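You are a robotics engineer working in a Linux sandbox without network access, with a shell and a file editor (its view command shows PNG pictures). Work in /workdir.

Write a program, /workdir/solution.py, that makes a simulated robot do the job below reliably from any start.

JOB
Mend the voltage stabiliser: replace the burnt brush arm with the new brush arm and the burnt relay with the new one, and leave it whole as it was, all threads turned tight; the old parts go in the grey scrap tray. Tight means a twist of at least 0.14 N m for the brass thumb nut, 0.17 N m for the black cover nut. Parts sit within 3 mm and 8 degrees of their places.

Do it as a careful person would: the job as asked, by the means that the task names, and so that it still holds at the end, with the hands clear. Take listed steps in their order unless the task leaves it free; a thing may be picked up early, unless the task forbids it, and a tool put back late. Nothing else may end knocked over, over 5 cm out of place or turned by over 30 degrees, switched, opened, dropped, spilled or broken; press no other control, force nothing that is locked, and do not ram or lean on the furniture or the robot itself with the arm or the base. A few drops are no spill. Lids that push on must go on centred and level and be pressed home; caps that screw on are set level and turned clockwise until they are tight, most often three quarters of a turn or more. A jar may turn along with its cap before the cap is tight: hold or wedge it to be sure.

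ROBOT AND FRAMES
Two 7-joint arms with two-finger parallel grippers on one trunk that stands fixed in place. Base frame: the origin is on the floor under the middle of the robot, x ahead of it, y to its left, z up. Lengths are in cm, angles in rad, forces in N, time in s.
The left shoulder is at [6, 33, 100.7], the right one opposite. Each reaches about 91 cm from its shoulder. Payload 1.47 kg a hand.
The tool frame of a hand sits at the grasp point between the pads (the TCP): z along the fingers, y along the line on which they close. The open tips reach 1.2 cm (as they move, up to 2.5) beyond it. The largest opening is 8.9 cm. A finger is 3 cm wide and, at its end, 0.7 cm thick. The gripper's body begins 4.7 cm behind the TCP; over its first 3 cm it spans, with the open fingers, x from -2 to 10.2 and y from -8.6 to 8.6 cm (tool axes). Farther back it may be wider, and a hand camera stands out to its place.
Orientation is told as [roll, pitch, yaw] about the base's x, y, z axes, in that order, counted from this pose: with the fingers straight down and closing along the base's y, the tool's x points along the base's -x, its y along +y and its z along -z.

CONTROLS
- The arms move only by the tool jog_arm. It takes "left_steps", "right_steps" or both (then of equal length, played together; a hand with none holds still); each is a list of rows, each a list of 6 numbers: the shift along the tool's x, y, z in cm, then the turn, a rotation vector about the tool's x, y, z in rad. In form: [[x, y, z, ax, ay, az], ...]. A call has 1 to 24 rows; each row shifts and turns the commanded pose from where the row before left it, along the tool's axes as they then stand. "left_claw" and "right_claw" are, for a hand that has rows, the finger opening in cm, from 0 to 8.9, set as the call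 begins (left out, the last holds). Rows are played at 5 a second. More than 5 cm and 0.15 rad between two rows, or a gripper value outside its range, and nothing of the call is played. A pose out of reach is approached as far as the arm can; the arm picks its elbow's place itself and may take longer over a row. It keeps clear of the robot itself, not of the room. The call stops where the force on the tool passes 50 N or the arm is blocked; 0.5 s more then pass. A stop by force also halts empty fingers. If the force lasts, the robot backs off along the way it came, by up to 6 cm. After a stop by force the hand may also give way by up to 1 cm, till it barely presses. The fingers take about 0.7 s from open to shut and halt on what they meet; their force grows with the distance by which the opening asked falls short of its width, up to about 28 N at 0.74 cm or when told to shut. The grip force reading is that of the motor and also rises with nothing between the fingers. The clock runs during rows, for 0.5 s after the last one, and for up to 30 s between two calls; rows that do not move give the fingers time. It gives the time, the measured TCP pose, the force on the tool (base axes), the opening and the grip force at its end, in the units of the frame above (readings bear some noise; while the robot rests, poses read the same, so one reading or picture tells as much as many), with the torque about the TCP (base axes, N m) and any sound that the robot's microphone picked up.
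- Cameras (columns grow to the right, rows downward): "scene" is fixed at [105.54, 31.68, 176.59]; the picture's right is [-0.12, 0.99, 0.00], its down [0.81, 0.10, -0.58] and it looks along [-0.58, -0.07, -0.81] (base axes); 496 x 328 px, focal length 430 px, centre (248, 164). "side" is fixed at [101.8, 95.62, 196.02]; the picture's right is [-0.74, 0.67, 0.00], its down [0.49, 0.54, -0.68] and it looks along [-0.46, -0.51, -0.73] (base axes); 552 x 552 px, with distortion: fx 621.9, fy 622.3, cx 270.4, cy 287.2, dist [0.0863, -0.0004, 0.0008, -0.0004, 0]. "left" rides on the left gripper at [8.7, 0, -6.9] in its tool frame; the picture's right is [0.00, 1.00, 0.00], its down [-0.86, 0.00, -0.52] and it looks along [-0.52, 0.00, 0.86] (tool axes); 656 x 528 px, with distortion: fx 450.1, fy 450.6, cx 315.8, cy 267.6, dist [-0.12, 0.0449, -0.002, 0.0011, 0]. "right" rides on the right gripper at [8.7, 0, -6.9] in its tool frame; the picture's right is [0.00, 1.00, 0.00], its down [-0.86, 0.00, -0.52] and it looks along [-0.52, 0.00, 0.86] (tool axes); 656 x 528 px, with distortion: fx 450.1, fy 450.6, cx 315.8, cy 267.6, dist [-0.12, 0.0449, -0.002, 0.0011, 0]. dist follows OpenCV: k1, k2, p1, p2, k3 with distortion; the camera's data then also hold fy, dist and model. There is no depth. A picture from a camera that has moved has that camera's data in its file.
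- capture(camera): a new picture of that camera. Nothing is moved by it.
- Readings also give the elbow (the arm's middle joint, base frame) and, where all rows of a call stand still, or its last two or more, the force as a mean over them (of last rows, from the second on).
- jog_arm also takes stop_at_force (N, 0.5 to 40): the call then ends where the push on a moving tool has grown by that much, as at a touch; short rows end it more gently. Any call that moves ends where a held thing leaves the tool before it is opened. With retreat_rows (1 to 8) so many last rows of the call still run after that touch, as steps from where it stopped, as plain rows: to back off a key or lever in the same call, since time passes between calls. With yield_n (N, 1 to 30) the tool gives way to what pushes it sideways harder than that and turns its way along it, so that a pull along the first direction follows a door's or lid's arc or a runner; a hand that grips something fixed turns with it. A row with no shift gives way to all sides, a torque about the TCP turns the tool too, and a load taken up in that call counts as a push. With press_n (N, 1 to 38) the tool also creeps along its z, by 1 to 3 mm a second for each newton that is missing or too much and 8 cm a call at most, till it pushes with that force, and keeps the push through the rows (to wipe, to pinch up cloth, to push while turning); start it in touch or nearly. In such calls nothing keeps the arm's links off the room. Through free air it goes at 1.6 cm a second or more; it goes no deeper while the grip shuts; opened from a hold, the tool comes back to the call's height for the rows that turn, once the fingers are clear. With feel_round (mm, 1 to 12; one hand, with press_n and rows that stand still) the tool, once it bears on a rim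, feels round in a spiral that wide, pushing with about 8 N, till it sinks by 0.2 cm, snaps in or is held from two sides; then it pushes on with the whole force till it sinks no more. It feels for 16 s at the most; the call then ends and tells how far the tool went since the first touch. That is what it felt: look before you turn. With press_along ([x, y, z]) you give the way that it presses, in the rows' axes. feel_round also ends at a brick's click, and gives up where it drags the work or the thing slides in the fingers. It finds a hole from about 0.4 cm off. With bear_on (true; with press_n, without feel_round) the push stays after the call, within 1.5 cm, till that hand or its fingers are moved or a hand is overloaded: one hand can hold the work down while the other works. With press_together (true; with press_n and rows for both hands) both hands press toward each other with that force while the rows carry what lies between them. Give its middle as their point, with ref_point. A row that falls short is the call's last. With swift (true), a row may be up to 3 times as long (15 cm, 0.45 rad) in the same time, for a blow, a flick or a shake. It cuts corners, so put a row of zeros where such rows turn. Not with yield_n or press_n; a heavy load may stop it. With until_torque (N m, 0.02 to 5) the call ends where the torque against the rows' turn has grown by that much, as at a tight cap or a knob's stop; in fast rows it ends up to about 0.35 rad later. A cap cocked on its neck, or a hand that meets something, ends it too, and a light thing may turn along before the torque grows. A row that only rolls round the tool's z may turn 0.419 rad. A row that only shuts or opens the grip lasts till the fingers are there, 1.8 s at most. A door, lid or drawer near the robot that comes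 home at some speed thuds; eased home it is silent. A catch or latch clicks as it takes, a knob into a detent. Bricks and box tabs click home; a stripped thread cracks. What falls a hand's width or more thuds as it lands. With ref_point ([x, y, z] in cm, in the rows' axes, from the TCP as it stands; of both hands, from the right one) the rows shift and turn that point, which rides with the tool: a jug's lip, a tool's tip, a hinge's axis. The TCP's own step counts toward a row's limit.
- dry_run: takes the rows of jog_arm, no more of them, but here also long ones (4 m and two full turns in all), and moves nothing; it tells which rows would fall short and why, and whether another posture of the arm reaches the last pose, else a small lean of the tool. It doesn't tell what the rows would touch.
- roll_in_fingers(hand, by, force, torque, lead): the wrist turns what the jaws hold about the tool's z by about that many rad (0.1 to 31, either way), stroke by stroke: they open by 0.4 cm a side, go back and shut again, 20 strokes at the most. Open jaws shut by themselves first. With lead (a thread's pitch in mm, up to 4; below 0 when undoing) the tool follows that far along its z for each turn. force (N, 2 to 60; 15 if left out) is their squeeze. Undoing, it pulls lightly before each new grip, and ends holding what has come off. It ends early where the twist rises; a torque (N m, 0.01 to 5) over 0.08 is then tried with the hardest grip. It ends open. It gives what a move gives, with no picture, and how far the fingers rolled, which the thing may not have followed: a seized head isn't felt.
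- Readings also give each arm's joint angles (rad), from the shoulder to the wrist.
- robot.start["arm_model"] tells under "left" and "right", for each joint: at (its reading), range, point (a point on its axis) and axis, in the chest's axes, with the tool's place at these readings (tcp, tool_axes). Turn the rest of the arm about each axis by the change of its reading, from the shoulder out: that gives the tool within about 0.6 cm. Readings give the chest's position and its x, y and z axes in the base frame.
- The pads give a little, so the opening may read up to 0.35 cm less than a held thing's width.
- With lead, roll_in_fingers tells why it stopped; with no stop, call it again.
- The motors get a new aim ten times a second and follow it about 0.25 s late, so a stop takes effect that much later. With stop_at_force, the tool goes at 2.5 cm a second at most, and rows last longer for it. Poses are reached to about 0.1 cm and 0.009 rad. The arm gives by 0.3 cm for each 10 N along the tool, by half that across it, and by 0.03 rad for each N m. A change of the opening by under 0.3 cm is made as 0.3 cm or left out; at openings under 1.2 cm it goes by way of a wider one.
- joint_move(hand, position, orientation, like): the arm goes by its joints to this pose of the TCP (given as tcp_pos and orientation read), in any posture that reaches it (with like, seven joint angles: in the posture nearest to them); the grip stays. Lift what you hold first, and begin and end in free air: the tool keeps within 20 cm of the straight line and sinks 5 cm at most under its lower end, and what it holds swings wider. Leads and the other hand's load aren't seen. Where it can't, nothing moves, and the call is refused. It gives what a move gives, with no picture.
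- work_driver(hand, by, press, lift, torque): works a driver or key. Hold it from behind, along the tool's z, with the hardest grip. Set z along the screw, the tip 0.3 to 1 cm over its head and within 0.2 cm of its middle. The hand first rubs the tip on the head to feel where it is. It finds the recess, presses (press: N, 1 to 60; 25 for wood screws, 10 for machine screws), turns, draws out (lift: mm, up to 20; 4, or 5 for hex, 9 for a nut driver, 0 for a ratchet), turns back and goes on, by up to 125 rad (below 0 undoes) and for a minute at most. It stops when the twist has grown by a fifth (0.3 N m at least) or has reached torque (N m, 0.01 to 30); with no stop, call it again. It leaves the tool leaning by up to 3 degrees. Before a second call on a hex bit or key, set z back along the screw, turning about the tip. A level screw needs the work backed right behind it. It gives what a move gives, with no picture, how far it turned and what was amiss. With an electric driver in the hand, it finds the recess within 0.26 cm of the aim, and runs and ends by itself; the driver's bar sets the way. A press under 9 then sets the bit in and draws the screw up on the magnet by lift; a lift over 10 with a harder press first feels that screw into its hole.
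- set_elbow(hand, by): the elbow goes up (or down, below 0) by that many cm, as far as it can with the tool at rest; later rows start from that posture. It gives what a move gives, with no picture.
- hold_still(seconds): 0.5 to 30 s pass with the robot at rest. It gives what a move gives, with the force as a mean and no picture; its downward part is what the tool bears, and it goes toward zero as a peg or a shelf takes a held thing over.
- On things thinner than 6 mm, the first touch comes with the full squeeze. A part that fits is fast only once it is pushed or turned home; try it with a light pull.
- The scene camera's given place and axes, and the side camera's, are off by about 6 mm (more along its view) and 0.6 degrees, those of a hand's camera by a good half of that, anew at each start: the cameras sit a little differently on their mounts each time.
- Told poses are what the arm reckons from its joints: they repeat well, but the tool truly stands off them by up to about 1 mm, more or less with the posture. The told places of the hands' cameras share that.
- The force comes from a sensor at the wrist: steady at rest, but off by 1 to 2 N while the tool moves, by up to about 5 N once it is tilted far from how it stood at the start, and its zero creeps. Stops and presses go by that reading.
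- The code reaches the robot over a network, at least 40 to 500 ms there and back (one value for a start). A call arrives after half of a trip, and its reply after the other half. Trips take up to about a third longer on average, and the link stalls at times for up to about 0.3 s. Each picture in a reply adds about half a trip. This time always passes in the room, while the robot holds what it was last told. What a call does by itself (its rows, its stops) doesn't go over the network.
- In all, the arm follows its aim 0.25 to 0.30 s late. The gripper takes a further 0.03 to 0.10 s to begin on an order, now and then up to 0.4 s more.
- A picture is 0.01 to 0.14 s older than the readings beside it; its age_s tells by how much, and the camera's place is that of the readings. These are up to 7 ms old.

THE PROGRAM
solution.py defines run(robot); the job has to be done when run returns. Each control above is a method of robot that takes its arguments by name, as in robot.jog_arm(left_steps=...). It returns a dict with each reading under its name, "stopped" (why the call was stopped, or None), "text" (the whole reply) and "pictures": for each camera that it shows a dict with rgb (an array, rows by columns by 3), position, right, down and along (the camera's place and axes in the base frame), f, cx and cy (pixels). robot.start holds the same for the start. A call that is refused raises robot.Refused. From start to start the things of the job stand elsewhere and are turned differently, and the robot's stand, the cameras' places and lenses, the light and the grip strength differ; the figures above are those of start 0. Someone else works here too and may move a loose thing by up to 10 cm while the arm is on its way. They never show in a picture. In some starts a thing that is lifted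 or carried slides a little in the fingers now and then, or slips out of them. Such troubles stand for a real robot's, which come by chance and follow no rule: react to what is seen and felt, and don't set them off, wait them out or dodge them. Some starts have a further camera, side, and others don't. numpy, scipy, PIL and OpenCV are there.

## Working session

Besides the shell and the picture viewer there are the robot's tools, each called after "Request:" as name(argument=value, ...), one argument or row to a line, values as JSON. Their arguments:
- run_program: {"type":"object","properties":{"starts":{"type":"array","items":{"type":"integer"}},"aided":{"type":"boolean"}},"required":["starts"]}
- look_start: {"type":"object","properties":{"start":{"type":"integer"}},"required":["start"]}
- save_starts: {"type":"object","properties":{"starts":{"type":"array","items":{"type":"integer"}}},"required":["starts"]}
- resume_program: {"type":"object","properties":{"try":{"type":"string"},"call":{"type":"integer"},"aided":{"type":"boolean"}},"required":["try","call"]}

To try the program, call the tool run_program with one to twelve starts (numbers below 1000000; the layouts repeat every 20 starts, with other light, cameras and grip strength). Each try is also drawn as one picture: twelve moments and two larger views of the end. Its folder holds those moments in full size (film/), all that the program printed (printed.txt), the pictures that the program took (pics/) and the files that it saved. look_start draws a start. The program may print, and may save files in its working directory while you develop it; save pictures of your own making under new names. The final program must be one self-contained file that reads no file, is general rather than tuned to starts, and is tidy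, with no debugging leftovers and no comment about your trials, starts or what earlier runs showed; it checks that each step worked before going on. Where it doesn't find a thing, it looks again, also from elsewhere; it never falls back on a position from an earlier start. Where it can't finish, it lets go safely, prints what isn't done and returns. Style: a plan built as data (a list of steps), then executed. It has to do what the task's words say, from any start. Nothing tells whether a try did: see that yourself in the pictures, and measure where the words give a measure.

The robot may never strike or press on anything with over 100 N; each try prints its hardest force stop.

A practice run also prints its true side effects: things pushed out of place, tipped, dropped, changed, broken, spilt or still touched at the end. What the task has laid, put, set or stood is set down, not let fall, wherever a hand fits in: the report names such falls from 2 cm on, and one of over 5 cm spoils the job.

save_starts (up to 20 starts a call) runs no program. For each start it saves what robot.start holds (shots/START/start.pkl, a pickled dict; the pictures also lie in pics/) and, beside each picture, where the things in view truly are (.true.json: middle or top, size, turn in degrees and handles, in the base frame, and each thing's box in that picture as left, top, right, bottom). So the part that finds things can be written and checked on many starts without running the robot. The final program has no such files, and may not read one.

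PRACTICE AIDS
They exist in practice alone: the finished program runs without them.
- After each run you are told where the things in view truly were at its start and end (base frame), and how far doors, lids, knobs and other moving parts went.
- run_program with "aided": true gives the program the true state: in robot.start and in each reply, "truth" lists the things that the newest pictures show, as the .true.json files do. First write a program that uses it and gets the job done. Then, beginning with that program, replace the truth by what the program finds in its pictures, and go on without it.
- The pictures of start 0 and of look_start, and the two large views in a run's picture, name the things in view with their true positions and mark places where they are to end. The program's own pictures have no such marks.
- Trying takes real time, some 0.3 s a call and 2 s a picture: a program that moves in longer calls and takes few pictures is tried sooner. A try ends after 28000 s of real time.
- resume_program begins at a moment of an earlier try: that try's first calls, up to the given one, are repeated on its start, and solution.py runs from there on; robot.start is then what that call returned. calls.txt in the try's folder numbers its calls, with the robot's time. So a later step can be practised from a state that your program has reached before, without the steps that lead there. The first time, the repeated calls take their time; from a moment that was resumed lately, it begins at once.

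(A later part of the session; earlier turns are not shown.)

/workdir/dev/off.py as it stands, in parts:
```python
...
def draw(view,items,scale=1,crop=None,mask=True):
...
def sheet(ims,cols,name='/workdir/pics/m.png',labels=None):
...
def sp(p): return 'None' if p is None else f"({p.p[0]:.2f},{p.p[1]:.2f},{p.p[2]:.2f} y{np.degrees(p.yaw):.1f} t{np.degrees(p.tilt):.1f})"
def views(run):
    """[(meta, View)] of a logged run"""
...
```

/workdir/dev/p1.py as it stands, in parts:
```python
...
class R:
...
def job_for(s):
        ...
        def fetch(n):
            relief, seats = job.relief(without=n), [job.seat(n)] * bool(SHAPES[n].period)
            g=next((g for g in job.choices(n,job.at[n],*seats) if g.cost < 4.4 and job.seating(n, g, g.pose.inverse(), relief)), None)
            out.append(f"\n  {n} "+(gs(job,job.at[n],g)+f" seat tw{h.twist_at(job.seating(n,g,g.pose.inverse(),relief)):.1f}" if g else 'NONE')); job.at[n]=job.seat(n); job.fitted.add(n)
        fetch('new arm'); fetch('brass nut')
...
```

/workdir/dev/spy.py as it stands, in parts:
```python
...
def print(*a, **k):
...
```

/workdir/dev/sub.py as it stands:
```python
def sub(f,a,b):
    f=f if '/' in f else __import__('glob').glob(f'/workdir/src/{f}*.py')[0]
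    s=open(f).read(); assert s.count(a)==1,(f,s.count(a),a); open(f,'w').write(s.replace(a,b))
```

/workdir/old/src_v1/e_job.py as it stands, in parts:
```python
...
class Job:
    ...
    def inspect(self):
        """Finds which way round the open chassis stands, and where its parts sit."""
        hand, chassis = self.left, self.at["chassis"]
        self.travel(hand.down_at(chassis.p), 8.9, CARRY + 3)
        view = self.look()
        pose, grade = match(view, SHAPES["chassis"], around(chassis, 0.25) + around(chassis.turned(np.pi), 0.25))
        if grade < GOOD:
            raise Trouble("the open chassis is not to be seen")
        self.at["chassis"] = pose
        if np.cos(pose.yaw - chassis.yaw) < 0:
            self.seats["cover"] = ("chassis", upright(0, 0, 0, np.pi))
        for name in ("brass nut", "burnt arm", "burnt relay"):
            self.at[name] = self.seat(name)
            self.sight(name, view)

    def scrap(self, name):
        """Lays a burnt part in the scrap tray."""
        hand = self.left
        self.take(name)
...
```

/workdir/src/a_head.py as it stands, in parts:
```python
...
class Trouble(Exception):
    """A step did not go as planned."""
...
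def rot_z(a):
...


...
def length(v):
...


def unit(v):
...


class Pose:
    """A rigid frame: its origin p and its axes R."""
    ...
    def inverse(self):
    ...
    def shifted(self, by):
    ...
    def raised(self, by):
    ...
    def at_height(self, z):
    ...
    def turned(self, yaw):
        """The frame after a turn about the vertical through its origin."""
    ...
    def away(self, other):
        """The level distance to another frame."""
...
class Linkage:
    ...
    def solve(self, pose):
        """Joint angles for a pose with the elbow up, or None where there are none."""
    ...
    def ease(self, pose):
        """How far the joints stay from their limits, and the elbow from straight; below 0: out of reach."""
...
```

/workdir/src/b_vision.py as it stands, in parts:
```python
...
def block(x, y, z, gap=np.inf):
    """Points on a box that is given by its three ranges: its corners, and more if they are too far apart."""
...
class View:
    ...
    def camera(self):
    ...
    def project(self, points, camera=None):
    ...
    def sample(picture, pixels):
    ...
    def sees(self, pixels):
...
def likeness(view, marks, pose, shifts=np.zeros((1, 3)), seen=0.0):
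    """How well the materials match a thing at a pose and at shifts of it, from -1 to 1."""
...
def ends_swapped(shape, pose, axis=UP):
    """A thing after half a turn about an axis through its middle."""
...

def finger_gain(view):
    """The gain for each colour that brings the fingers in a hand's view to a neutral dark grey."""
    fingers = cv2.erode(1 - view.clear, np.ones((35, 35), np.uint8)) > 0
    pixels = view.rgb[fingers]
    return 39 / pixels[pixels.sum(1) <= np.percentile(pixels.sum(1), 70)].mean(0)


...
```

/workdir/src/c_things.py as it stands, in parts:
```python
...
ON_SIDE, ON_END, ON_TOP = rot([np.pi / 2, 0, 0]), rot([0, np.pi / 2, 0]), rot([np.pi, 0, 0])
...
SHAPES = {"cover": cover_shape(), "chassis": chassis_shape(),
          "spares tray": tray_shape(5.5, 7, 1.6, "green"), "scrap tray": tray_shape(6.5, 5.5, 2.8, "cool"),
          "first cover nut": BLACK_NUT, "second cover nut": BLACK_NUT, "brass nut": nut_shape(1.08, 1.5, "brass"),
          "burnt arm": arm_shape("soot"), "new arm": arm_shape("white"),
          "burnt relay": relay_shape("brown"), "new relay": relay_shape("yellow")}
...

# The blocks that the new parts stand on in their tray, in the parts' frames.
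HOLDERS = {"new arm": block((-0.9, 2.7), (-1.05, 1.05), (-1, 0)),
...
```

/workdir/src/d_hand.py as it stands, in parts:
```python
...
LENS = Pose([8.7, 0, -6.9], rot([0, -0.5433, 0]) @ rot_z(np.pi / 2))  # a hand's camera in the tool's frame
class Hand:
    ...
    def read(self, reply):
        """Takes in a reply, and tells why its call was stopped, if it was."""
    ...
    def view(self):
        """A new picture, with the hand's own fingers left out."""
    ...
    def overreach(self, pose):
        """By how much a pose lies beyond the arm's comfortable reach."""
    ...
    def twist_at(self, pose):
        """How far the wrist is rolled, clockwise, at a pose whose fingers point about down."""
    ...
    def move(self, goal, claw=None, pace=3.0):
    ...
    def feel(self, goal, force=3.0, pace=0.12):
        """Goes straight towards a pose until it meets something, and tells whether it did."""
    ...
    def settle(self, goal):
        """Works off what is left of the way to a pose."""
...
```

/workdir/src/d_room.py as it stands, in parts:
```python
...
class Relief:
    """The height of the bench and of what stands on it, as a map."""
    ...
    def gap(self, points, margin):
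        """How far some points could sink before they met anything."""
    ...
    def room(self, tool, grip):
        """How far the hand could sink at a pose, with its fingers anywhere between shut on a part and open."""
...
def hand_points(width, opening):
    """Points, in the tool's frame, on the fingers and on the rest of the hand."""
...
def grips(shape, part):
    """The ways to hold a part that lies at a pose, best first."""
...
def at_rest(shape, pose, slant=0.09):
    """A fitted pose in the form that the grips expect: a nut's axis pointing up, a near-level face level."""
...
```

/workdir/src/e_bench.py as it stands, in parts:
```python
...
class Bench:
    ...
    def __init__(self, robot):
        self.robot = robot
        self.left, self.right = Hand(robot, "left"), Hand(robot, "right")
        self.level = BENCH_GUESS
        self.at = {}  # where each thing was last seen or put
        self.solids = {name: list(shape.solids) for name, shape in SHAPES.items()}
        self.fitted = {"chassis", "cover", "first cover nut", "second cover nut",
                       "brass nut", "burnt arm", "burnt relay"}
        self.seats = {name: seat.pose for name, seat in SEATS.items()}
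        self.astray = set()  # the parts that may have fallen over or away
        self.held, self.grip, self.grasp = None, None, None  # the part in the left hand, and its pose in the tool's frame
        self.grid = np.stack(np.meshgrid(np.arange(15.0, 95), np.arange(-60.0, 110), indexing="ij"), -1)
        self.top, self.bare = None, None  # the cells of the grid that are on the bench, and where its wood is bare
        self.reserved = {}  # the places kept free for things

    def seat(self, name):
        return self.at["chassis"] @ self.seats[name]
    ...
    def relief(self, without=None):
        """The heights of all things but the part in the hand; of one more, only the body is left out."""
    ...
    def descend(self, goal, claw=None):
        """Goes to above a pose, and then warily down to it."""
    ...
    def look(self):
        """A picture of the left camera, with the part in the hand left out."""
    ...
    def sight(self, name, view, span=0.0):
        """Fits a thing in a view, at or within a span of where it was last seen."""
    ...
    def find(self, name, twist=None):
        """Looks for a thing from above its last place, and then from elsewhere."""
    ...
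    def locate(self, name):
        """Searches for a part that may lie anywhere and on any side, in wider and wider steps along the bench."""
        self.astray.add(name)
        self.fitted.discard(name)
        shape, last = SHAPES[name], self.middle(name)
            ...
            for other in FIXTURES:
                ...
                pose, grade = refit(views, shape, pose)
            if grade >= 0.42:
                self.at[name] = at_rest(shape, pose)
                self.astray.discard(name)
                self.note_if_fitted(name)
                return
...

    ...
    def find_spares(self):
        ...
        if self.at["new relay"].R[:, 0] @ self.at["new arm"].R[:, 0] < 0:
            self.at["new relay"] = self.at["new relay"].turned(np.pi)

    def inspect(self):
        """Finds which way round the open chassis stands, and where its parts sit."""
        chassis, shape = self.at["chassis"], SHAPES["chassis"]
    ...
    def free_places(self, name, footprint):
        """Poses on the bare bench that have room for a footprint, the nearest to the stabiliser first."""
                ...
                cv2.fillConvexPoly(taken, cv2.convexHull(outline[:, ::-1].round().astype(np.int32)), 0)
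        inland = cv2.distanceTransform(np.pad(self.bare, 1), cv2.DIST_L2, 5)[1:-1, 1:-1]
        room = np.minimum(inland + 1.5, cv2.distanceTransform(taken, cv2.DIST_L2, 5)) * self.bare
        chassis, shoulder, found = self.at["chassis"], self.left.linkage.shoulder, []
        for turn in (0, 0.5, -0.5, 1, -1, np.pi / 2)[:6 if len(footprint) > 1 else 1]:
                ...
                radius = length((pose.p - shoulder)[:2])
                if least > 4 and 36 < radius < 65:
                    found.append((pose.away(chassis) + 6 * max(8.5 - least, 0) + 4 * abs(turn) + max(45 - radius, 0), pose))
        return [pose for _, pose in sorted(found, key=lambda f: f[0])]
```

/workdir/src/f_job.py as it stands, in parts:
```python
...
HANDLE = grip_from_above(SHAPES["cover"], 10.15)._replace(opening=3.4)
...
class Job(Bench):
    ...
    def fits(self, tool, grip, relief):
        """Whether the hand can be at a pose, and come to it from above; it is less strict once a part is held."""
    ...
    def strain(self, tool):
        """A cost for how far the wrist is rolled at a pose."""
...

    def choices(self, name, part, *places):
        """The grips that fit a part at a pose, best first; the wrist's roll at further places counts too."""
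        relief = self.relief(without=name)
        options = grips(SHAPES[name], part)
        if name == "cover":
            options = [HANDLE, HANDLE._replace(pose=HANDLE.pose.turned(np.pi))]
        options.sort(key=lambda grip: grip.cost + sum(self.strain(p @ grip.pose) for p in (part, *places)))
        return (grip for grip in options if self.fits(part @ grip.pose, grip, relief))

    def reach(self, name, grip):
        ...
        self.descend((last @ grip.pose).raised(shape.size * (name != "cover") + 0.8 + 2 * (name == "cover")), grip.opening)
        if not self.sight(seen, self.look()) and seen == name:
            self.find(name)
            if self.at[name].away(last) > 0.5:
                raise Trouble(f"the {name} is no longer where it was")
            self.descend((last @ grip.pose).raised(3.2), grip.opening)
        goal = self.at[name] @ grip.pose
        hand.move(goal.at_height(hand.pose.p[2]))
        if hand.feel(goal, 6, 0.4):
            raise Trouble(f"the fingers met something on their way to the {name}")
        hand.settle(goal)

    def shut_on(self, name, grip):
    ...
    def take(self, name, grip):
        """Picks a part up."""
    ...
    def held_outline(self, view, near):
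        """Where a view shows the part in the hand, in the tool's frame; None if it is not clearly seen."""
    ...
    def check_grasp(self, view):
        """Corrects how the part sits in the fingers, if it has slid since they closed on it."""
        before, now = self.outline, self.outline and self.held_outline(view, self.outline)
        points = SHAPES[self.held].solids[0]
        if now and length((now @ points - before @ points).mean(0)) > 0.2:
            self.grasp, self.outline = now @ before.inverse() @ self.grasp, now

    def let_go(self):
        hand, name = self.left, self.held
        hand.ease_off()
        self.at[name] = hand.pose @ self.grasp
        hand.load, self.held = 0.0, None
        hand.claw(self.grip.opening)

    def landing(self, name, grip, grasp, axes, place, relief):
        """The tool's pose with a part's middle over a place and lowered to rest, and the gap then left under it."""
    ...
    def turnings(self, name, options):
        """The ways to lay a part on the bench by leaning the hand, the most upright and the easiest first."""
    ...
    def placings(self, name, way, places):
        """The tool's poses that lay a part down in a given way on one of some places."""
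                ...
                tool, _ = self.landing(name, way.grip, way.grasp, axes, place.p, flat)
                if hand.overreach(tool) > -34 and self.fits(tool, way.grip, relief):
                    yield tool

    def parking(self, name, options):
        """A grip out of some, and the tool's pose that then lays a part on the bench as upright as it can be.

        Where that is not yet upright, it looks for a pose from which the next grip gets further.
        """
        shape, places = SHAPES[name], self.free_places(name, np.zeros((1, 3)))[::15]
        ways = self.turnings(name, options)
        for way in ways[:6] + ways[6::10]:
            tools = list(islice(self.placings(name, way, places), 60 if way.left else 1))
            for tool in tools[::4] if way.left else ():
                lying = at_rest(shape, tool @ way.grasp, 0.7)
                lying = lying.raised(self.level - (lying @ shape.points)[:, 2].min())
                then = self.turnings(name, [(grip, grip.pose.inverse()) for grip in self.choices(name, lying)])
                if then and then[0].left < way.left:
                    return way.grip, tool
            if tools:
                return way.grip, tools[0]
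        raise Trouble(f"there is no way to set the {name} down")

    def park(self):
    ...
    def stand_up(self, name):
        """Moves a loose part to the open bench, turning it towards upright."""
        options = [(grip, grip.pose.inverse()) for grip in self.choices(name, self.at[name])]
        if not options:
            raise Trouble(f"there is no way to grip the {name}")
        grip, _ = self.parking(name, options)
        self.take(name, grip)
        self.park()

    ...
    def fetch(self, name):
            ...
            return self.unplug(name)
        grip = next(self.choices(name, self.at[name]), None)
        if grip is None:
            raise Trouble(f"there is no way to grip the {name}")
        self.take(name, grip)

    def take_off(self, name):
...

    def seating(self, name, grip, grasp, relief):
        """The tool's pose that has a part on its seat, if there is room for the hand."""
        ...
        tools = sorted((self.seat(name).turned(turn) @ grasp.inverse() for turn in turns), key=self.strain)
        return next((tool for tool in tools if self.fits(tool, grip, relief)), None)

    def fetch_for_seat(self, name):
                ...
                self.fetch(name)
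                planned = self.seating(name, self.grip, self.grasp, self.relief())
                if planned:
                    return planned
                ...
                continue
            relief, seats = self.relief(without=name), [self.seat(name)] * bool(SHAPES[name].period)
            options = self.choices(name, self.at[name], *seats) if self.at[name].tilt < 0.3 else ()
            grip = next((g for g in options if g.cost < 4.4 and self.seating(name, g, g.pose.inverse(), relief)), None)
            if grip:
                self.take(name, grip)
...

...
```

```bash
cd /workdir; grep "^  #102 " runs/032_start141/log.txt | cut -c1-400; grep -h "GRASP" runs/03[023]_*/log.txt | sed 's/  */ /g' | sort | cut -c7-90 | awk '{printf "%s | ", $0; if (NR%2==0) print ""}'
```

```text
  #102 t218.5 lift_out>feel  steps=4:[0,0,-1.6,0,0,0.0] stop_at_force=9 -> l p[64.33,46.6,88.94] F[0.3,0.1,0.2] Tz0.0 w2.29 q3,7=-0.618,2.311 STOP stopped in row 3 (left hand): the force on the tool changed by as much as was asked; the commanded pose now lies on the row's line, as far along as the tool got
 brass nut None None None  |  brass nut None None None  | 
 brass nut None None None  |  brass nut None None None  | 
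 brass nut None None None  |  brass nut None None None  | 
 brass nut None None None  |  brass nut None None None  | 
 brass nut None None None  |  brass nut None None None  | 
 brass nut None None None  |  brass nut None None None  | 
 brass nut None None None  |  brass nut None None None  | 
 brass nut None None None  |  burnt arm None None None  | 
 burnt arm None None None  |  burnt arm None None None  | 
 burnt arm None None None  |  burnt arm None None None  | 
 burnt arm [ 0. -0. -0.01] [-0.04 0. 0.03] -0.4  |  burnt arm [ 0. -0. -0.01] [-0.1 0. 0.09] -1.1  | 
 burnt arm [ 0.04 -0. -0.02] [ 0.01 0. -0.01] 0.0  |  burnt arm [ 0.08 -0. -0.12] [0. 0. 0.01] 0.2  | 
 burnt arm [ 0.14 -0. -0.08] [ 0.01 -0. -0.01] 0.1  |  burnt arm [-0.01 0. -0.01] [-0.02 -0. 0.02] -0.4  | 
 burnt arm [-0.02 0. 0. ] [-0.05 -0. 0.05] -0.4  |  burnt arm [-0.02 0. 0.08] [ 0.02 -0. -0.1 ] -2.0  | 
 burnt arm [-0.04 -0. 0.02] [-0.01 0. 0.01] -0.1  |  burnt arm [-0.06 -0. 0.01] [-0.01 -0. 0.01] -0.1  | 
 burnt arm [-0.06 0. 0.01] None None  |  burnt arm [-0.06 0. 0.08] [ 0.02 -0. -0.03] -0.0  | 
 burnt arm [-0.07 -0. 0.05] [-0. -0. -0.01] -0.1  |  burnt arm [-0.09 -0. 0.13] [-0.05 -0. 0.05] -0.4  | 
 burnt relay None None None  |  burnt relay [-0.04 -0. 0.05] [-0.08 0. 0.08] 0.2  | 
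 burnt relay [-0.04 0. 0.08] [-0.13 0. 0.12] 1.8  |  burnt relay [-0.05 -0. 0.08] [-0.14 -0. 0.12] 3.0  | 
 burnt relay [-0.05 -0. 0.1 ] [-0.09 -0. 0.07] 3.2  |  burnt relay [-0.08 -0. 0.11] [-0.06 -0. 0.05] 1.8  | 
 burnt relay [-0.1 -0. 0.16] [ 0.07 -0. 0.28] 0.2 CHANGED |  burnt relay [-0.11 -0. 0.18] [-0.03 -0. 0.04] 0.4  | 
 burnt relay [-0.12 -0. 0.09] [ 0.03 -0. -0.03] -0.3  |  burnt relay [-0.12 0. 0.12] [ 0.03 -0. -0.02] 0.1  | 
 burnt relay [-0.14 -0. 0.12] [ 0.02 0. -0.01] -0.2  |  burnt relay [-0.15 -0. 0.17] [ 0.02 0. -0.02] -0.1  | 
 burnt relay [-0.16 0. 0.16] [ 0. 0. -0.03] 1.0  |  burnt relay [-0.18 0. 0.13] [-0.04 -0. 0.03] 0.0  | 
 burnt relay [-0.19 -0. 0.12] [-0.01 -0. 0.01] 1.4  |  cover None None None  | 
 cover [ 0. -0. -0.] [-0. -0. 0.] 0.0  |  cover [ 0. -0. 0.01] [-0.01 0. -0. ] 0.5  | 
 cover [ 0. 0. -0.01] [0.01 0. 0. ] -0.1  |  cover [ 0.01 -0. 0.01] [ 0.01 -0. 0.01] 0.1  | 
 cover [ 0.01 0. -0.06] [-0. -0. 0.04] 0.3  |  cover [ 0.02 -0. -0.01] [-0. 0. -0.] 0.0  | 
 cover [ 0.02 0. -0.06] [ 0.01 -0. 0. ] -0.1  |  cover [-0. -0. -0.05] [ 0.01 -0. 0.03] -0.0  | 
 cover [-0. 0. -0.07] [ 0.04 -0. 0. ] -0.2  |  cover [-0.01 0. 0.04] [0.01 0. 0.65] -0.3 CHANGED | 
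 cover [-0.02 0. -0.05] [0.05 0. 0.03] -0.3  |  cover [-0.02 0. 0.02] [ 0.01 -0. 0.01] -0.1  | 
 cover [0. 0. 0.] [ 0.07 0. -0.02] -0.3  |  first cover nut None None None  | 
 first cover nut None None None  |  first cover nut None None None  | 
 first cover nut None None None  |  first cover nut None None None  | 
 first cover nut None None None  |  first cover nut None None None  | 
 first cover nut None None None  |  first cover nut None None None  | 
 first cover nut None None None  |  first cover nut None None None  | 
 first cover nut None None None  |  first cover nut [-1.03 0. 0.87] None None  | 
 new arm [ 0.03 0. -0. ] [-0.02 0. 0.02] -0.1  |  new arm [ 0.06 0. -0.13] [ 0.07 -0. -0.06] 0.1  | 
 new arm [ 0.09 -0. -0.1 ] [-0.03 0. 0.03] -0.2  |  new arm [-0. 0. 0.01] [ 0.02 -0. -0.01] -0.2  | 
 new arm [-0.01 -0. -0. ] [ 0. 0. -0.01] 0.1  |  new arm [-0.02 -0. 0.01] [0. 0. 0.] -0.2  | 
 new arm [-0.02 0. 0.04] [-0.01 -0. 0.01] -0.2  |  new arm [-0.03 -0. -0.04] [-0. -0. 0.] -0.1  | 
 new arm [-0.07 0. 0.06] [ 0.06 0. -0.08] 0.9  |  new arm [-0.07 0. 0.07] [ 0.03 -0. -0.03] 0.3  | 
 new arm [-0.11 -0. 0.08] [-0.04 -0. 0.05] -0.6  |  new arm [-0.11 -0. 0.12] [ 0.03 0. -0.03] 0.5  | 
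 new arm [-0.11 0. 0.1 ] [ 0.04 -0. -0.05] 0.6  |  new arm [-0.11 0. 0.1 ] [ 0.06 0. -0.08] 0.9  | 
 new arm [0.02 0. 0.01] [ 0.03 0. -0.05] 0.6  |  new relay [ 0.01 -0. 0.06] None None  | 
 new relay [ 0.31 -0. 0.02] [-0.02 0. 0.01] 0.0  |  new relay [ 0.31 -0. 0.17] [ 0.14 -0. -0.11] -4.8  | 
 new relay [-0.03 0. 0.01] [-0.19 -0. 0.18] 4.0 CHANGED |  new relay [-0.04 0. 0.12] [-0.05 0. 0.06] 1.1  | 
 new relay [-0.1 0. 0.09] [-0.1 0. 0.07] 3.2  |  new relay [-0.11 -0. 0.14] [-0.05 -0. 0.06] 0.2  | 
 new relay [-0.12 -0. 0.12] [-0.01 -0. 0. ] 0.2  |  new relay [-0.12 0. 0.1 ] [-0.03 -0. 0.03] 0.7  | 
 new relay [-0.14 -0. 0.13] [-0.01 0. -0.02] 1.4  |  new relay [-0.14 0. 0.12] [-0.04 0. 0.04] 1.2  | 
 new relay [-0.16 -0. 0.16] [-0.06 0. 0.06] 1.7  |  new relay [-0.17 -0. 0.1 ] [-0.03 -0. 0.03] 1.2  | 
 new relay [-0.17 0. 0.22] [ 0.29 -0. -0.24] -0.3 CHANGED |  new relay [-0.18 0. 0.24] [-0.01 0. 0.01] 0.4  | 
 new relay [-0.18 0. 0.27] [ 0.04 -0. -0.04] -0.5  |  new relay [-0.27 -0. 0.26] [ 0. 0. -0.] 0.4  | 
 new relay [-0.3 0. 0.29] [ 0.11 0. -0.09] -2.5  |  new relay [0.01 0. 0.09] [0.01 0. 0.39] -1.3 CHANGED | 
 new relay [0.18 0. 0. ] [-0.12 -0. 0.09] 2.1  |  new relay [0.22 0. 0.17] [-0.02 -0. 0.01] -0.2  | 
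 second cover nut None None None  |  second cover nut None None None  | 
 second cover nut None None None  |  second cover nut None None None  | 
 second cover nut None None None  |  second cover nut None None None  | 
 second cover nut None None None  |  second cover nut None None None  | 
 second cover nut None None None  |  second cover nut None None None  | 
 second cover nut None None None  |  second cover nut [ 0.38 0. -0.29] None None  | 
 second cover nut [-0.34 -0. 0.31] None None  | 
```

```bash
cd /workdir; cat > /tmp/e2.py <<'EOF'
import sys; sys.path.insert(0,'/workdir/dev')
from sub import sub
sub('d_room','''    def room(self, tool, grip):
        """How far the hand could sink at a pose, with its fingers anywhere between shut on a part and open."""
        fingers, body = hand_points(grip.width, grip.opening)
        return min(self.gap(tool @ fingers, 0.15), self.gap(tool @ body, 0.9) - 0.3)
''','''    def room(self, tool, grip, care=1.0):
        """How far the hand could sink at a pose, with its fingers anywhere between shut on a part and open.

        Its margins shrink as `care` goes from 1 to 0.
        """
        fingers, body = hand_points(grip.width, grip.opening)
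        return min(self.gap(tool @ fingers, 0.2 * care), self.gap(tool @ body, 0.9 * care) - 0.3 * care)
''')
sub('f_job','''    def fits(self, tool, grip, relief):
        """Whether the hand can be at a pose, and come to it from above; it is less strict once a part is held."""
        hand, slack = self.left, 0.3 * bool(self.held)
        return (hand.overreach(tool.raised(4)) <= 0.6 + slack and abs(hand.twist_at(tool)) < 2.8 + slack / 10
                and relief.room(tool, grip) > 0.17 - slack and hand.linkage.ease(tool) > 0.1 - slack / 10)
''','''    def fits(self, tool, grip, relief, care=1.0):
        """Whether the hand can be at a pose, and come to it from above."""
        hand = self.left
        return (hand.overreach(tool.raised(4)) <= 0.9 - 0.3 * care and abs(hand.twist_at(tool)) < 3 - 0.2 * care
                and relief.room(tool, grip, care) > 0.27 * care - 0.1 and hand.linkage.ease(tool) > 0.04 + 0.06 * care)
''')
EOF
python /tmp/e2.py; cat > dev/p3.py <<'EOF'
from p1 import *
CASES=[('brass nut',np.eye(3),(2.4,3.9)),('brass nut',np.eye(3),(5.3,4.2)),('brass nut',np.eye(3),(3.5,4.6)),('brass nut',np.eye(3),(3,-4.5)),('brass nut',np.eye(3),(6,-4.5)),('brass nut',np.eye(3),(0.5,-4.5)),('brass nut',np.eye(3),(-7,4.3)),('brass nut',np.eye(3),(5,1.7)),
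 ('brass nut',ON_SIDE,(3,4.5)),('brass nut',ON_SIDE,(3,-4.5)),('brass nut',ON_END,(3,4.4)),('brass nut',ON_END,(3,-4.4)),('brass nut',ON_END,(-5.2,-4.5)),
 ('new relay',ON_TOP,(4.9,4.2)),('new relay',ON_TOP,(5,-4.6)),('new relay',rot_z(1.57)@ON_TOP,(4.9,3.4)),('new relay',ON_END,(4,-4.6)),('new relay',ON_END,(3.5,4.5)),('new relay',rot_z(1.57)@ON_SIDE,(4,-4)),
 ('new arm',np.eye(3),(3,-4.6)),('new arm',ON_SIDE,(3,4.4)),('new arm',rot_z(2.5)@ON_SIDE,(4.6,3.4)),('new arm',ON_TOP,(4,-4.5))]
def setup(s):
    job,T=job_for(s)
    job.reserved['cover']=job.free_places("cover", block((-8.6, 8.6), (-6.1, 6.1), (0,), 2))[0]
    job.fitted-={'cover','first cover nut','second cover nut','brass nut','burnt arm','burnt relay'}
    job.at['cover']=job.reserved['cover'].raised(-.8); del job.at['first cover nut'],job.at['second cover nut']
    return job
def lay(job,n,R0,xy):
    sh=SHAPES[n]; C=job.at['chassis']; Rm=C.R@R0; pose=Pose(C@[*xy,0]-Rm@sh.middle,Rm)
    rel=Relief(job.level,[C@so for so in job.solids['chassis']])
    P=pose@sh.points; m=P.mean(0); P=m+(P-m)*[.85,.85,1]
    job.at[n]=at_rest(sh,pose.raised(-rel.gap(P,0))); return job.at[n]
if __name__=='__main__':
  J=[setup(int(s)) for s in sys.argv[1].split(',')]
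  for n,R0,xy in CASES:
    out=[]
    for job in J:
        pose=lay(job,n,R0,xy); rel=job.relief(without=n); G=sorted(grips(SHAPES[n],pose),key=lambda g:g.cost); r='   -    '
        for care in (1,.6,.3,0):
            g=next((g for g in G if job.fits(pose@g.pose,g,rel,care)),None)
            if g: r=f"{care:.1f} c{g.cost:.1f}"; break
        out.append(r); del job.at[n]
    print(f"{n:10s} t{np.degrees(pose.tilt):4.0f} {str(xy):12s} z{(pose@SHAPES[n].middle)[2]-76:.1f}",' | '.join(out),flush=True)
EOF
cd dev; time python p3.py 0,1,7,2
```

```text
brass nut  t   0 (2.4, 3.9)   z1.6    -     |    -     |    -     |    -    
brass nut  t   0 (5.3, 4.2)   z1.6    -     |    -     |    -     |    -    
brass nut  t   0 (3.5, 4.6)   z1.6    -     |    -     |    -     |    -    
brass nut  t   0 (3, -4.5)    z1.6 0.0 c2.2 | 0.3 c3.0 | 0.3 c3.0 | 0.3 c3.0
brass nut  t   0 (6, -4.5)    z1.6 0.6 c2.6 | 1.0 c3.0 | 0.6 c2.6 | 0.6 c2.6
brass nut  t   0 (0.5, -4.5)  z1.6    -     |    -     |    -     |    -    
brass nut  t   0 (-7, 4.3)    z1.6    -     |    -     |    -     |    -    
brass nut  t   0 (5, 1.7)     z2.2    -     |    -     |    -     |    -    
brass nut  t  90 (3, 4.5)     z1.9    -     |    -     |    -     |    -    
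brass nut  t  90 (3, -4.5)    z1.9 0.0 c1.3 | 0.3 c1.3 | 0.3 c1.3 | 0.3 c1.3
brass nut  t  90 (3, 4.4)     z1.9    -     |    -     |    -     |    -    
brass nut  t  90 (3, -4.4)    z1.9 0.3 c1.4 | 0.3 c1.4 | 0.3 c1.4 | 0.3 c1.4
brass nut  t  90 (-5.2, -4.5) z1.9    -     |    -     |    -     |    -    
new relay  t 180 (4.9, 4.2)   z2.5    -     |    -     |    -     |    -    
new relay  t 180 (5, -4.6)    z2.5 0.6 c3.1 | 0.6 c2.7 | 0.6 c3.1 | 0.6 c2.7
new relay  t 180 (4.9, 3.4)   z3.1    -     | 0.0 c3.8 |    -     |    -    
new relay  t  90 (4, -4.6)    z2.2    -     |    -     |    -     |    -    
new relay  t  90 (3.5, 4.5)   z2.2    -     |    -     |    -     |    -    
new relay  t  90 (4, -4)      z2.5 0.3 c3.0 | 0.3 c2.9 | 0.3 c2.9 | 0.3 c2.9
new arm    t   0 (3, -4.6)    z1.9    -     |    -     |    -     |    -    
new arm    t  90 (3, 4.4)     z1.6    -     |    -     |    -     |    -    
new arm    t  90 (4.6, 3.4)   z2.2    -     |    -     |    -     |    -    
new arm    t 180 (4, -4.5)    z1.3    -     |    -     |    -     |    -    
real	1m48.362s
user	1m47.812s
sys	0m0.724s
```

```bash
cd /workdir/dev; grep -n "TROUBLE\|TRUE.*\(nut\|arm\)" ../runs/030_start105/log.txt | tail -8 | cut -c1-170;  cat > /tmp/v1.py <<'EOF'
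import sys; sys.path.insert(0,'/workdir/dev')
from off import *
ims=[];lab=[]
for run,lo,name in (('031_start120',527,'new brush arm'),('031_start134',471,'new brush arm'),('031_start132',580,'burnt brush arm')):
    V=[v for v in views(run) if v.m['n']>lo][:8]
    c=[t for v in V for t in v.m['truth'] if t['name']==name][0]; print(c['centre'],c['yaw'],c['tilt'],[v.m['n'] for v in V])
    for v in V[:2]+V[3:5]:
        px=v.project(np.array(c['centre'],float)); x0,y0=int(np.clip(px[0]-100,0,656-200)),int(np.clip(px[1]-100,0,528-200))
        ims.append(draw(v,[],1.6,(x0,y0,x0+200,y0+200),False)); lab.append(v.m['n'])
sheet(ims,4,labels=lab)
EOF
python /tmp/v1.py
```

```text
558:TROUBLE the fingers did not close on the new arm @ attempt>put_on>present>fetch_for_seat>take>shut_on
563:       TRUE new brush arm 62.6 -8.9 78.8 -111.0 90
583:       TRUE burnt brush arm 65.8 -29.1 77.0 -47.0 9
612:TROUBLE the new arm is no longer where it was @ put_on>present>fetch_for_seat>stand_up>take>reach
640:TROUBLE the new arm is no longer where it was @ put_on>present>fetch_for_seat>stand_up>take>reach
667:TROUBLE the new arm is no longer where it was @ put_on>present>fetch_for_seat>stand_up>take>reach
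687:TROUBLE the new arm is no longer where it was @ put_on>present>fetch_for_seat>stand_up>take>reach
715:TROUBLE the new arm is no longer where it was @ put_on>present>fetch_for_seat>stand_up>take>reach
[56.8, 28.1, 81.8] -64.0 180 [534, 536, 538, 541, 543, 545, 548, 550]
[52.2, 25.6, 81.8] -74.0 180 [478, 480, 482, 485, 487, 489, 491, 493]
[49.2, 16.8, 77.9] 52.0 97 [587, 589, 592, 594, 596, 598, 600, 602]
```

View /workdir/pics/m.png

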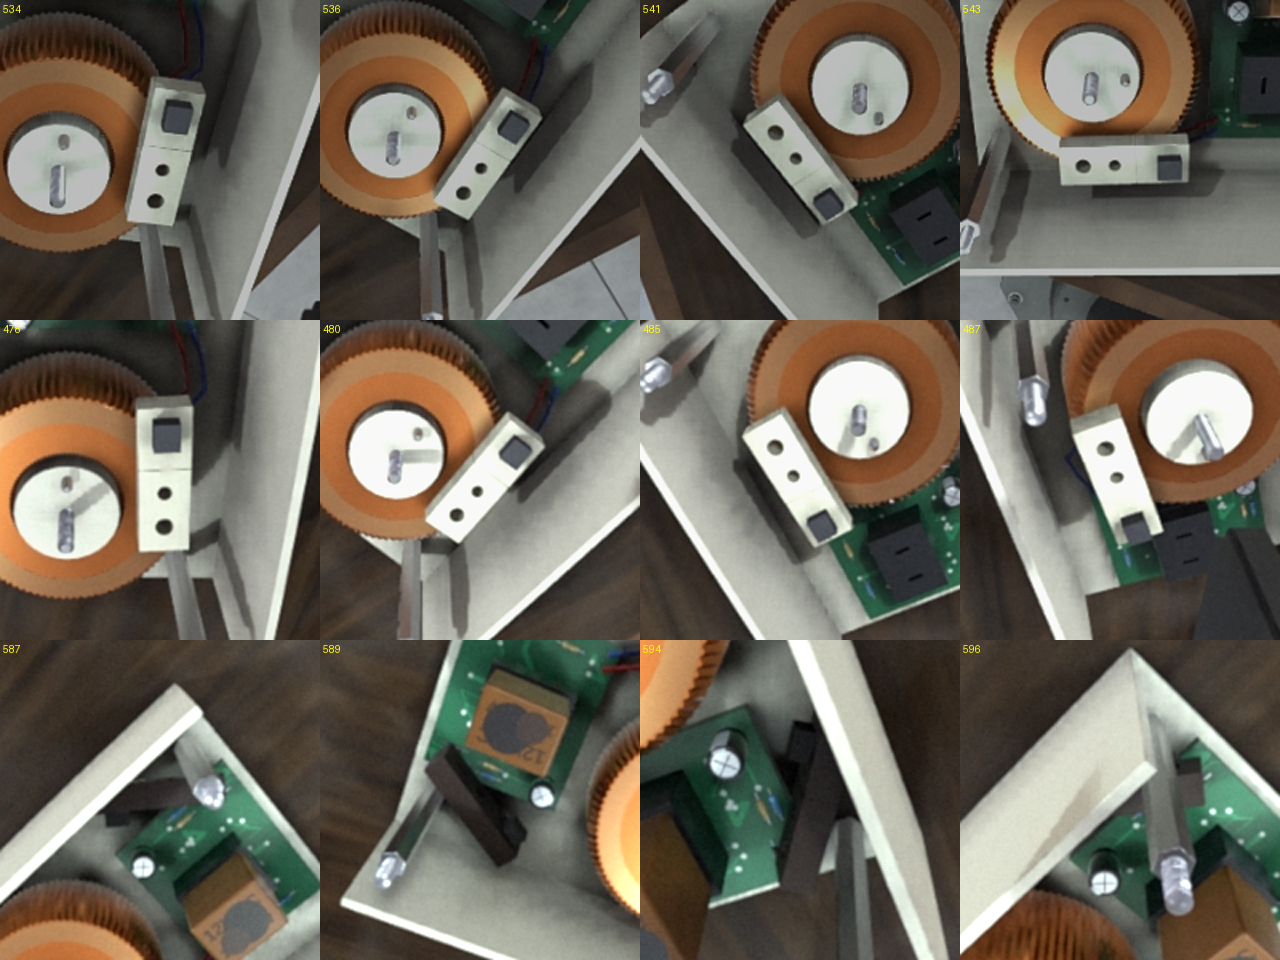

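```bash
cd /workdir; cat > /tmp/e3.py <<'EOF'
import sys; sys.path.insert(0,'/workdir/dev')
from sub import sub
# --- label
sub('c_things','''# The blocks that the new parts stand on''','''RELAY_LID = np.stack(np.meshgrid(np.arange(-1.3, 1.31, 0.04), np.arange(-0.92, 0.93, 0.04), 3.3), -1)[:, :, 0]

# The blocks that the new parts stand on''')
sub('b_vision','''def finger_gain(view):''','''def lettering(view, face, pose):
    """The fine print on a grid of points that covers a thing's top; None if the view does not show it."""
    pixels = view.project(pose @ face)
    if unit(pose.inverse() @ view.camera.p - face.mean((0, 1)))[2] < 0.25 or view.sees(pixels).mean() < 0.9:
        return None
    grey = view.sample(view.rgb, pixels).sum(2) + 30
    return cv2.GaussianBlur(grey, (0, 0), 1) / cv2.GaussianBlur(grey, (0, 0), 5) - 1


def right_way_round(views, shape, pose, face, label):
    """Of the poses in which a plain box looks the same, the one in which its top shows a known label."""
    def agreement(candidate):
        prints = [lettering(view, face, candidate) for view in views]
        return max((cv2.matchTemplate(p, label[4:-4, 4:-4], cv2.TM_CCOEFF_NORMED).max() for p in prints if p is not None),
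                   default=0.35)

    return max([pose] + [ends_swapped(shape, pose, axis) for axis in pose.R.T], key=agreement)


def finger_gain(view):''')
sub('e_bench','''        self.reserved = {}  # the places kept free for things
''','''        self.reserved = {}  # the places kept free for things
        self.label = None  # the print on the new relay, by which its ends and sides are told apart
''')
sub('e_bench','''            if grade >= 0.42:
                self.at[name] = at_rest(shape, pose)''','''            if grade >= 0.42:
                if name == "new relay" and self.label is not None:
                    pose = right_way_round(views, shape, pose, RELAY_LID, self.label)
                self.at[name] = at_rest(shape, pose)''')
sub('e_bench','''            self.at["new relay"] = self.at["new relay"].turned(np.pi)
''','''            self.at["new relay"] = self.at["new relay"].turned(np.pi)
        prints = [lettering(view, RELAY_LID, self.at["new relay"]) for view in views]
        self.label = max((p for p in prints if p is not None), key=np.std, default=None)
''')
# --- free places keep away from the bench's edge
sub('e_bench','''        inland = cv2.distanceTransform(np.pad(self.bare, 1), cv2.DIST_L2, 5)[1:-1, 1:-1]
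        room = np.minimum(inland + 1.5, cv2.distanceTransform(taken, cv2.DIST_L2, 5)) * self.bare
''','''        bare, top, clear = (cv2.distanceTransform(np.pad(m, 1), cv2.DIST_L2, 5)[1:-1, 1:-1]
                            for m in (self.bare, self.top, taken))
        room = np.min([bare + 1.5, top, clear], 0) * self.bare
''')
sub('e_bench','''                if least > 4 and 36 < radius < 65:
                    found.append((pose.away(chassis) + 6 * max(8.5 - least, 0) + 4 * abs(turn) + max(45 - radius, 0), pose))
''','''                if least > 4 and 36 < radius < 68:
                    awkward = 4 * abs(turn) + max(45 - radius, 0, 4 * (radius - 64))
                    found.append((pose.away(chassis) + 6 * max(8.5 - least, 0) + awkward, pose))
''')
# --- grips with less margin
sub('f_job','''    def choices(self, name, part, *places):
        """The grips that fit a part at a pose, best first; the wrist's roll at further places counts too."""
        relief = self.relief(without=name)
        options = grips(SHAPES[name], part)
        if name == "cover":
            options = [HANDLE, HANDLE._replace(pose=HANDLE.pose.turned(np.pi))]
        options.sort(key=lambda grip: grip.cost + sum(self.strain(p @ grip.pose) for p in (part, *places)))
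        return (grip for grip in options if self.fits(part @ grip.pose, grip, relief))
''','''    def choices(self, name, part, *places, care=1.0, worst=np.inf):
        """The grips that fit a part at a pose, best first; the wrist's roll at further places counts too."""
        relief = self.relief(without=name)
        options = [grip for grip in grips(SHAPES[name], part) if grip.cost < worst]
        if name == "cover":
            options = [HANDLE, HANDLE._replace(pose=HANDLE.pose.turned(np.pi))]
        options.sort(key=lambda grip: grip.cost + sum(self.strain(p @ grip.pose) for p in (part, *places)))
        return (grip for grip in options if self.fits(part @ grip.pose, grip, relief, care))

    def any_grips(self, name, count):
        """The best grips on a loose part, with as much room around the hand as its place allows."""
        for care in (1.0, 0.6, 0.3, 0.0):
            options = list(islice(self.choices(name, self.at[name], care=care), count))
            if options:
                return options
        raise Trouble(f"there is no way to grip the {name}")
''')
sub('f_job','''        if not self.sight(seen, self.look()) and seen == name:
            self.find(name)
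            if self.at[name].away(last) > 0.5:
                raise Trouble(f"the {name} is no longer where it was")
            self.descend((last @ grip.pose).raised(3.2), grip.opening)
        goal = self.at[name] @ grip.pose
        hand.move(goal.at_height(hand.pose.p[2]))
        if hand.feel(goal, 6, 0.4):
            raise Trouble(f"the fingers met something on their way to the {name}")
        hand.settle(goal)
''','''        view = self.look()
        if not self.sight(seen, view) and seen == name and likeness(view, shape.marks, last)[0] < 0.2:
            self.find(name)
            if length(self.middle(name) - last @ shape.middle) > 0.6:
                raise Trouble(f"the {name} is no longer where it was")
            self.at[name] = last
            self.descend((last @ grip.pose).raised(3.2), grip.opening)
        goal = self.at[name] @ grip.pose
        hand.move(goal.at_height(hand.pose.p[2]))
        if not hand.feel(goal, 6, 0.4):
            hand.settle(goal)
        elif hand.pose.p[2] > goal.p[2] + 0.3:
            raise Trouble(f"the fingers met something on their way to the {name}")
''')
sub('f_job','''        """Corrects how the part sits in the fingers, if it has slid since they closed on it."""
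        before, now = self.outline, self.outline and self.held_outline(view, self.outline)
        points = SHAPES[self.held].solids[0]
        if now and length((now @ points - before @ points).mean(0)) > 0.2:
            self.grasp, self.outline = now @ before.inverse() @ self.grasp, now
''','''        """Corrects how the part sits in the fingers, if it has slid since they closed on it.

        It is likeliest to slide downwards, and the camera is least sure of a shift along its line of sight.
        """
        before, now = self.outline, self.outline and self.held_outline(view, self.outline)
        if now:
            middle = SHAPES[self.held].middle
            ray, down = unit(before @ middle - LENS.p), view.tool.R[2] * [1, 0, 1]
            likely = 0.25 * np.outer(down, down) + 0.02 * np.diag([1, 0, 1])
            doubt = 0.25 * np.outer(ray, ray) + 0.003 * np.eye(3)
            slide = likely @ np.linalg.solve(likely + doubt, now @ middle - before @ middle)
            if length(slide) > 0.2:
                self.grasp, self.outline = self.grasp.shifted(slide), before.shifted(slide)
''')
sub('f_job','''                if hand.overreach(tool) > -34 and self.fits(tool, way.grip, relief):
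                    yield tool''','''                if hand.overreach(tool) > -34 and self.fits(tool, way.grip, relief, 0.6 if self.held else 1.0):
                    yield tool''')
sub('f_job','''        Where that is not yet upright, it looks for a pose from which the next grip gets further.
        """
        shape, places = SHAPES[name], self.free_places(name, np.zeros((1, 3)))[::15]
        ways = self.turnings(name, options)
        for way in ways[:6] + ways[6::10]:
            tools = list(islice(self.placings(name, way, places), 60 if way.left else 1))
            for tool in tools[::4] if way.left else ():
                lying = at_rest(shape, tool @ way.grasp, 0.7)
                lying = lying.raised(self.level - (lying @ shape.points)[:, 2].min())
                then = self.turnings(name, [(grip, grip.pose.inverse()) for grip in self.choices(name, lying)])
                if then and then[0].left < way.left:
                    return way.grip, tool
            if tools:
                return way.grip, tools[0]
        raise Trouble(f"there is no way to set the {name} down")
''','''        It looks for a pose from which the next grip gets further: to a more upright pose, or to the seat.
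        """
        shape, places = SHAPES[name], self.free_places(name, np.zeros((1, 3)))[::15]
        ways = self.turnings(name, options)
        for way in ways[:6] + ways[6::10]:
            last = way.left == 0 and (shape.period == 0 or name.startswith("burnt"))
            tools = list(islice(self.placings(name, way, places), 1 if last else 75))
            for tool in () if last else tools[::5]:
                lying = at_rest(shape, tool @ way.grasp, 0.7)
                lying = lying.raised(self.level - (lying @ shape.points)[:, 2].min())
                if way.left:
                    then = self.turnings(name, self.choices(name, lying))
                if then and then[0].left < way.left if way.left else self.seat_grip(name, lying, 2.5):
                    return way.grip, tool
            if tools:
                return way.grip, tools[0]
        raise Trouble(f"there is no way to set the {name} down")
''')
sub('f_job','''                if way.left:
                    then = self.turnings(name, self.choices(name, lying))
                if then and then[0].left < way.left if way.left else self.seat_grip(name, lying, 2.5):
                    return way.grip, tool
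''','''                if self.leads_on(name, lying, way.left):
                    return way.grip, tool
''')
sub('f_job','''    def parking(self, name, options):''','''    def leads_on(self, name, part, left):
        """Whether a part at a pose can next be seated or, with some quarter turns left, be turned further."""
        if not left:
            return self.seat_grip(name, part, 2.6) is not None
        ways = self.turnings(name, [(grip, grip.pose.inverse()) for grip in self.choices(name, part)])
        return bool(ways) and ways[0].left < left

    def parking(self, name, options):''')
sub('f_job','''        options = [(grip, grip.pose.inverse()) for grip in self.choices(name, self.at[name])]
        if not options:
            raise Trouble(f"there is no way to grip the {name}")
        grip, _ = self.parking(name, options)
''','''        grip, _ = self.parking(name, [(grip, grip.pose.inverse()) for grip in self.any_grips(name, None)])
''')
sub('f_job','''        grip = next(self.choices(name, self.at[name]), None)
        if grip is None:
            raise Trouble(f"there is no way to grip the {name}")
        self.take(name, grip)
''','''        self.take(name, self.any_grips(name, 1)[0])
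''')
sub('f_job','''    def seating(self, name, grip, grasp, relief):''','''    def seating(self, name, grip, grasp, relief, care):''')
sub('f_job','''        return next((tool for tool in tools if self.fits(tool, grip, relief)), None)
''','''        return next((tool for tool in tools if self.fits(tool, grip, relief, care)), None)

    def seat_grip(self, name, part, worst):
        """The best grip with which an upright part can be taken from a pose and seated, if there is one."""
        relief, seats = self.relief(without=name), [self.seat(name)] * bool(SHAPES[name].period)
        options = self.choices(name, part, *seats, worst=worst) if part.tilt < 0.3 else ()
        return next((grip for grip in options if self.seating(name, grip, grip.pose.inverse(), relief, 1.0)), None)
''')
sub('f_job','''                planned = self.seating(name, self.grip, self.grasp, self.relief())
''','''                relief = self.relief()
                planned = self.seating(name, self.grip, self.grasp, relief, 0.7)
                planned = planned or self.seating(name, self.grip, self.grasp, relief, 0.0)
''')
sub('f_job','''            relief, seats = self.relief(without=name), [self.seat(name)] * bool(SHAPES[name].period)
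            options = self.choices(name, self.at[name], *seats) if self.at[name].tilt < 0.3 else ()
            grip = next((g for g in options if g.cost < 4.4 and self.seating(name, g, g.pose.inverse(), relief)), None)
            if grip:''','''            grip = self.seat_grip(name, self.at[name], 4.4)
            if grip:''')
for f in ('p1','p2'):
    p=f'/workdir/dev/{f}.py'; s=open(p).read().replace("g.pose.inverse(), relief)","g.pose.inverse(), relief, 1.0)").replace("g.pose.inverse(),relief)","g.pose.inverse(),relief,1.0)"); open(p,'w').write(s)
EOF
python /tmp/e3.py; cat > /tmp/v2.py <<'EOF'
import sys; sys.path.insert(0,'/workdir/dev')
from off import *
sh=SHAPES['new relay']
for run in ('032_start145','032_start144','031_start134','031_start132','031_start123','031_start127'):
    V=views(run); log=open(f'/workdir/runs/{run}/log.txt').read()
    k=next(i for i,v in enumerate(V) if 'new relay' in v.m['at']); P=V[k].m['at']['new relay']
    pr=[lettering(v,RELAY_LID,P) for v in V[k-2:k]]; label=max((p for p in pr if p is not None),key=np.std); print(run,[p is not None and round(float(p.std()),3) for p in pr])
    last=None
    for i,v in enumerate(V):
        p=v.m['at'].get('new relay')
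        if p is None or v.m['held'] or i<=k: continue
        if last is not None and length(p@sh.middle-last@sh.middle)>0.8:
            W=V[i-3:i]; T=[t for w in W+[v] for t in w.m['truth'] or [] if t['name']=='new relay']
            if len({round(w.tool.p[2]) for w in W})<3 and all(w.tool.p[2]<95 for w in W):
                ag=[[None if (q:=lettering(w,RELAY_LID,c)) is None else round(float(cv2.matchTemplate(q,label[4:-4,4:-4],cv2.TM_CCOEFF_NORMED).max()),2) for w in W] for c in [p]+[ends_swapped(sh,p,a) for a in p.R.T]]
                r=right_way_round(W,sh,p,RELAY_LID,label)
                print('  ',v.m['n'],sp(r),T and (T[-1]['yaw'],T[-1]['tilt']),str(ag).replace('None','-').replace(' ',''))
        last=p
EOF
python /tmp/v2.py
```

```text
032_start145 [0.084, 0.079]
   540 (48.84,27.40,76.98 y173.4 t90.0) (173.0, 90) [[-,-,-],[0.35,-,-],[0.48,-,-],[-,-,-]]
032_start144 [0.09, 0.094]
031_start134 [0.067, 0.079]
   840 (62.99,12.69,77.39 y-45.0 t90.0) (-151.0, 90) [[-,-,0.74],[-,-,-],[-,-,-],[-,-,0.36]]
031_start132 [0.07, 0.081]
   1141 (40.50,8.38,79.37 y144.5 t180.0) (-35.0, 180) [[0.01,0.07,0.07],[-,-,-],[-,-,-],[0.03,0.05,0.09]]
031_start123 [0.075, 0.087]
   576 (45.44,26.22,80.38 y76.2 t172.7) (-103.0, 172) [[-0.1,0.13,0.01],[-,-,-],[-,-,-],[-0.06,-0.01,0.04]]
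031_start127 [0.072, 0.08]
   693 (60.85,-6.81,77.24 y-77.5 t90.0) (102.0, 90) [[-,-,-],[-,0.32,-],[-,0.22,-],[-,-,-]]
```

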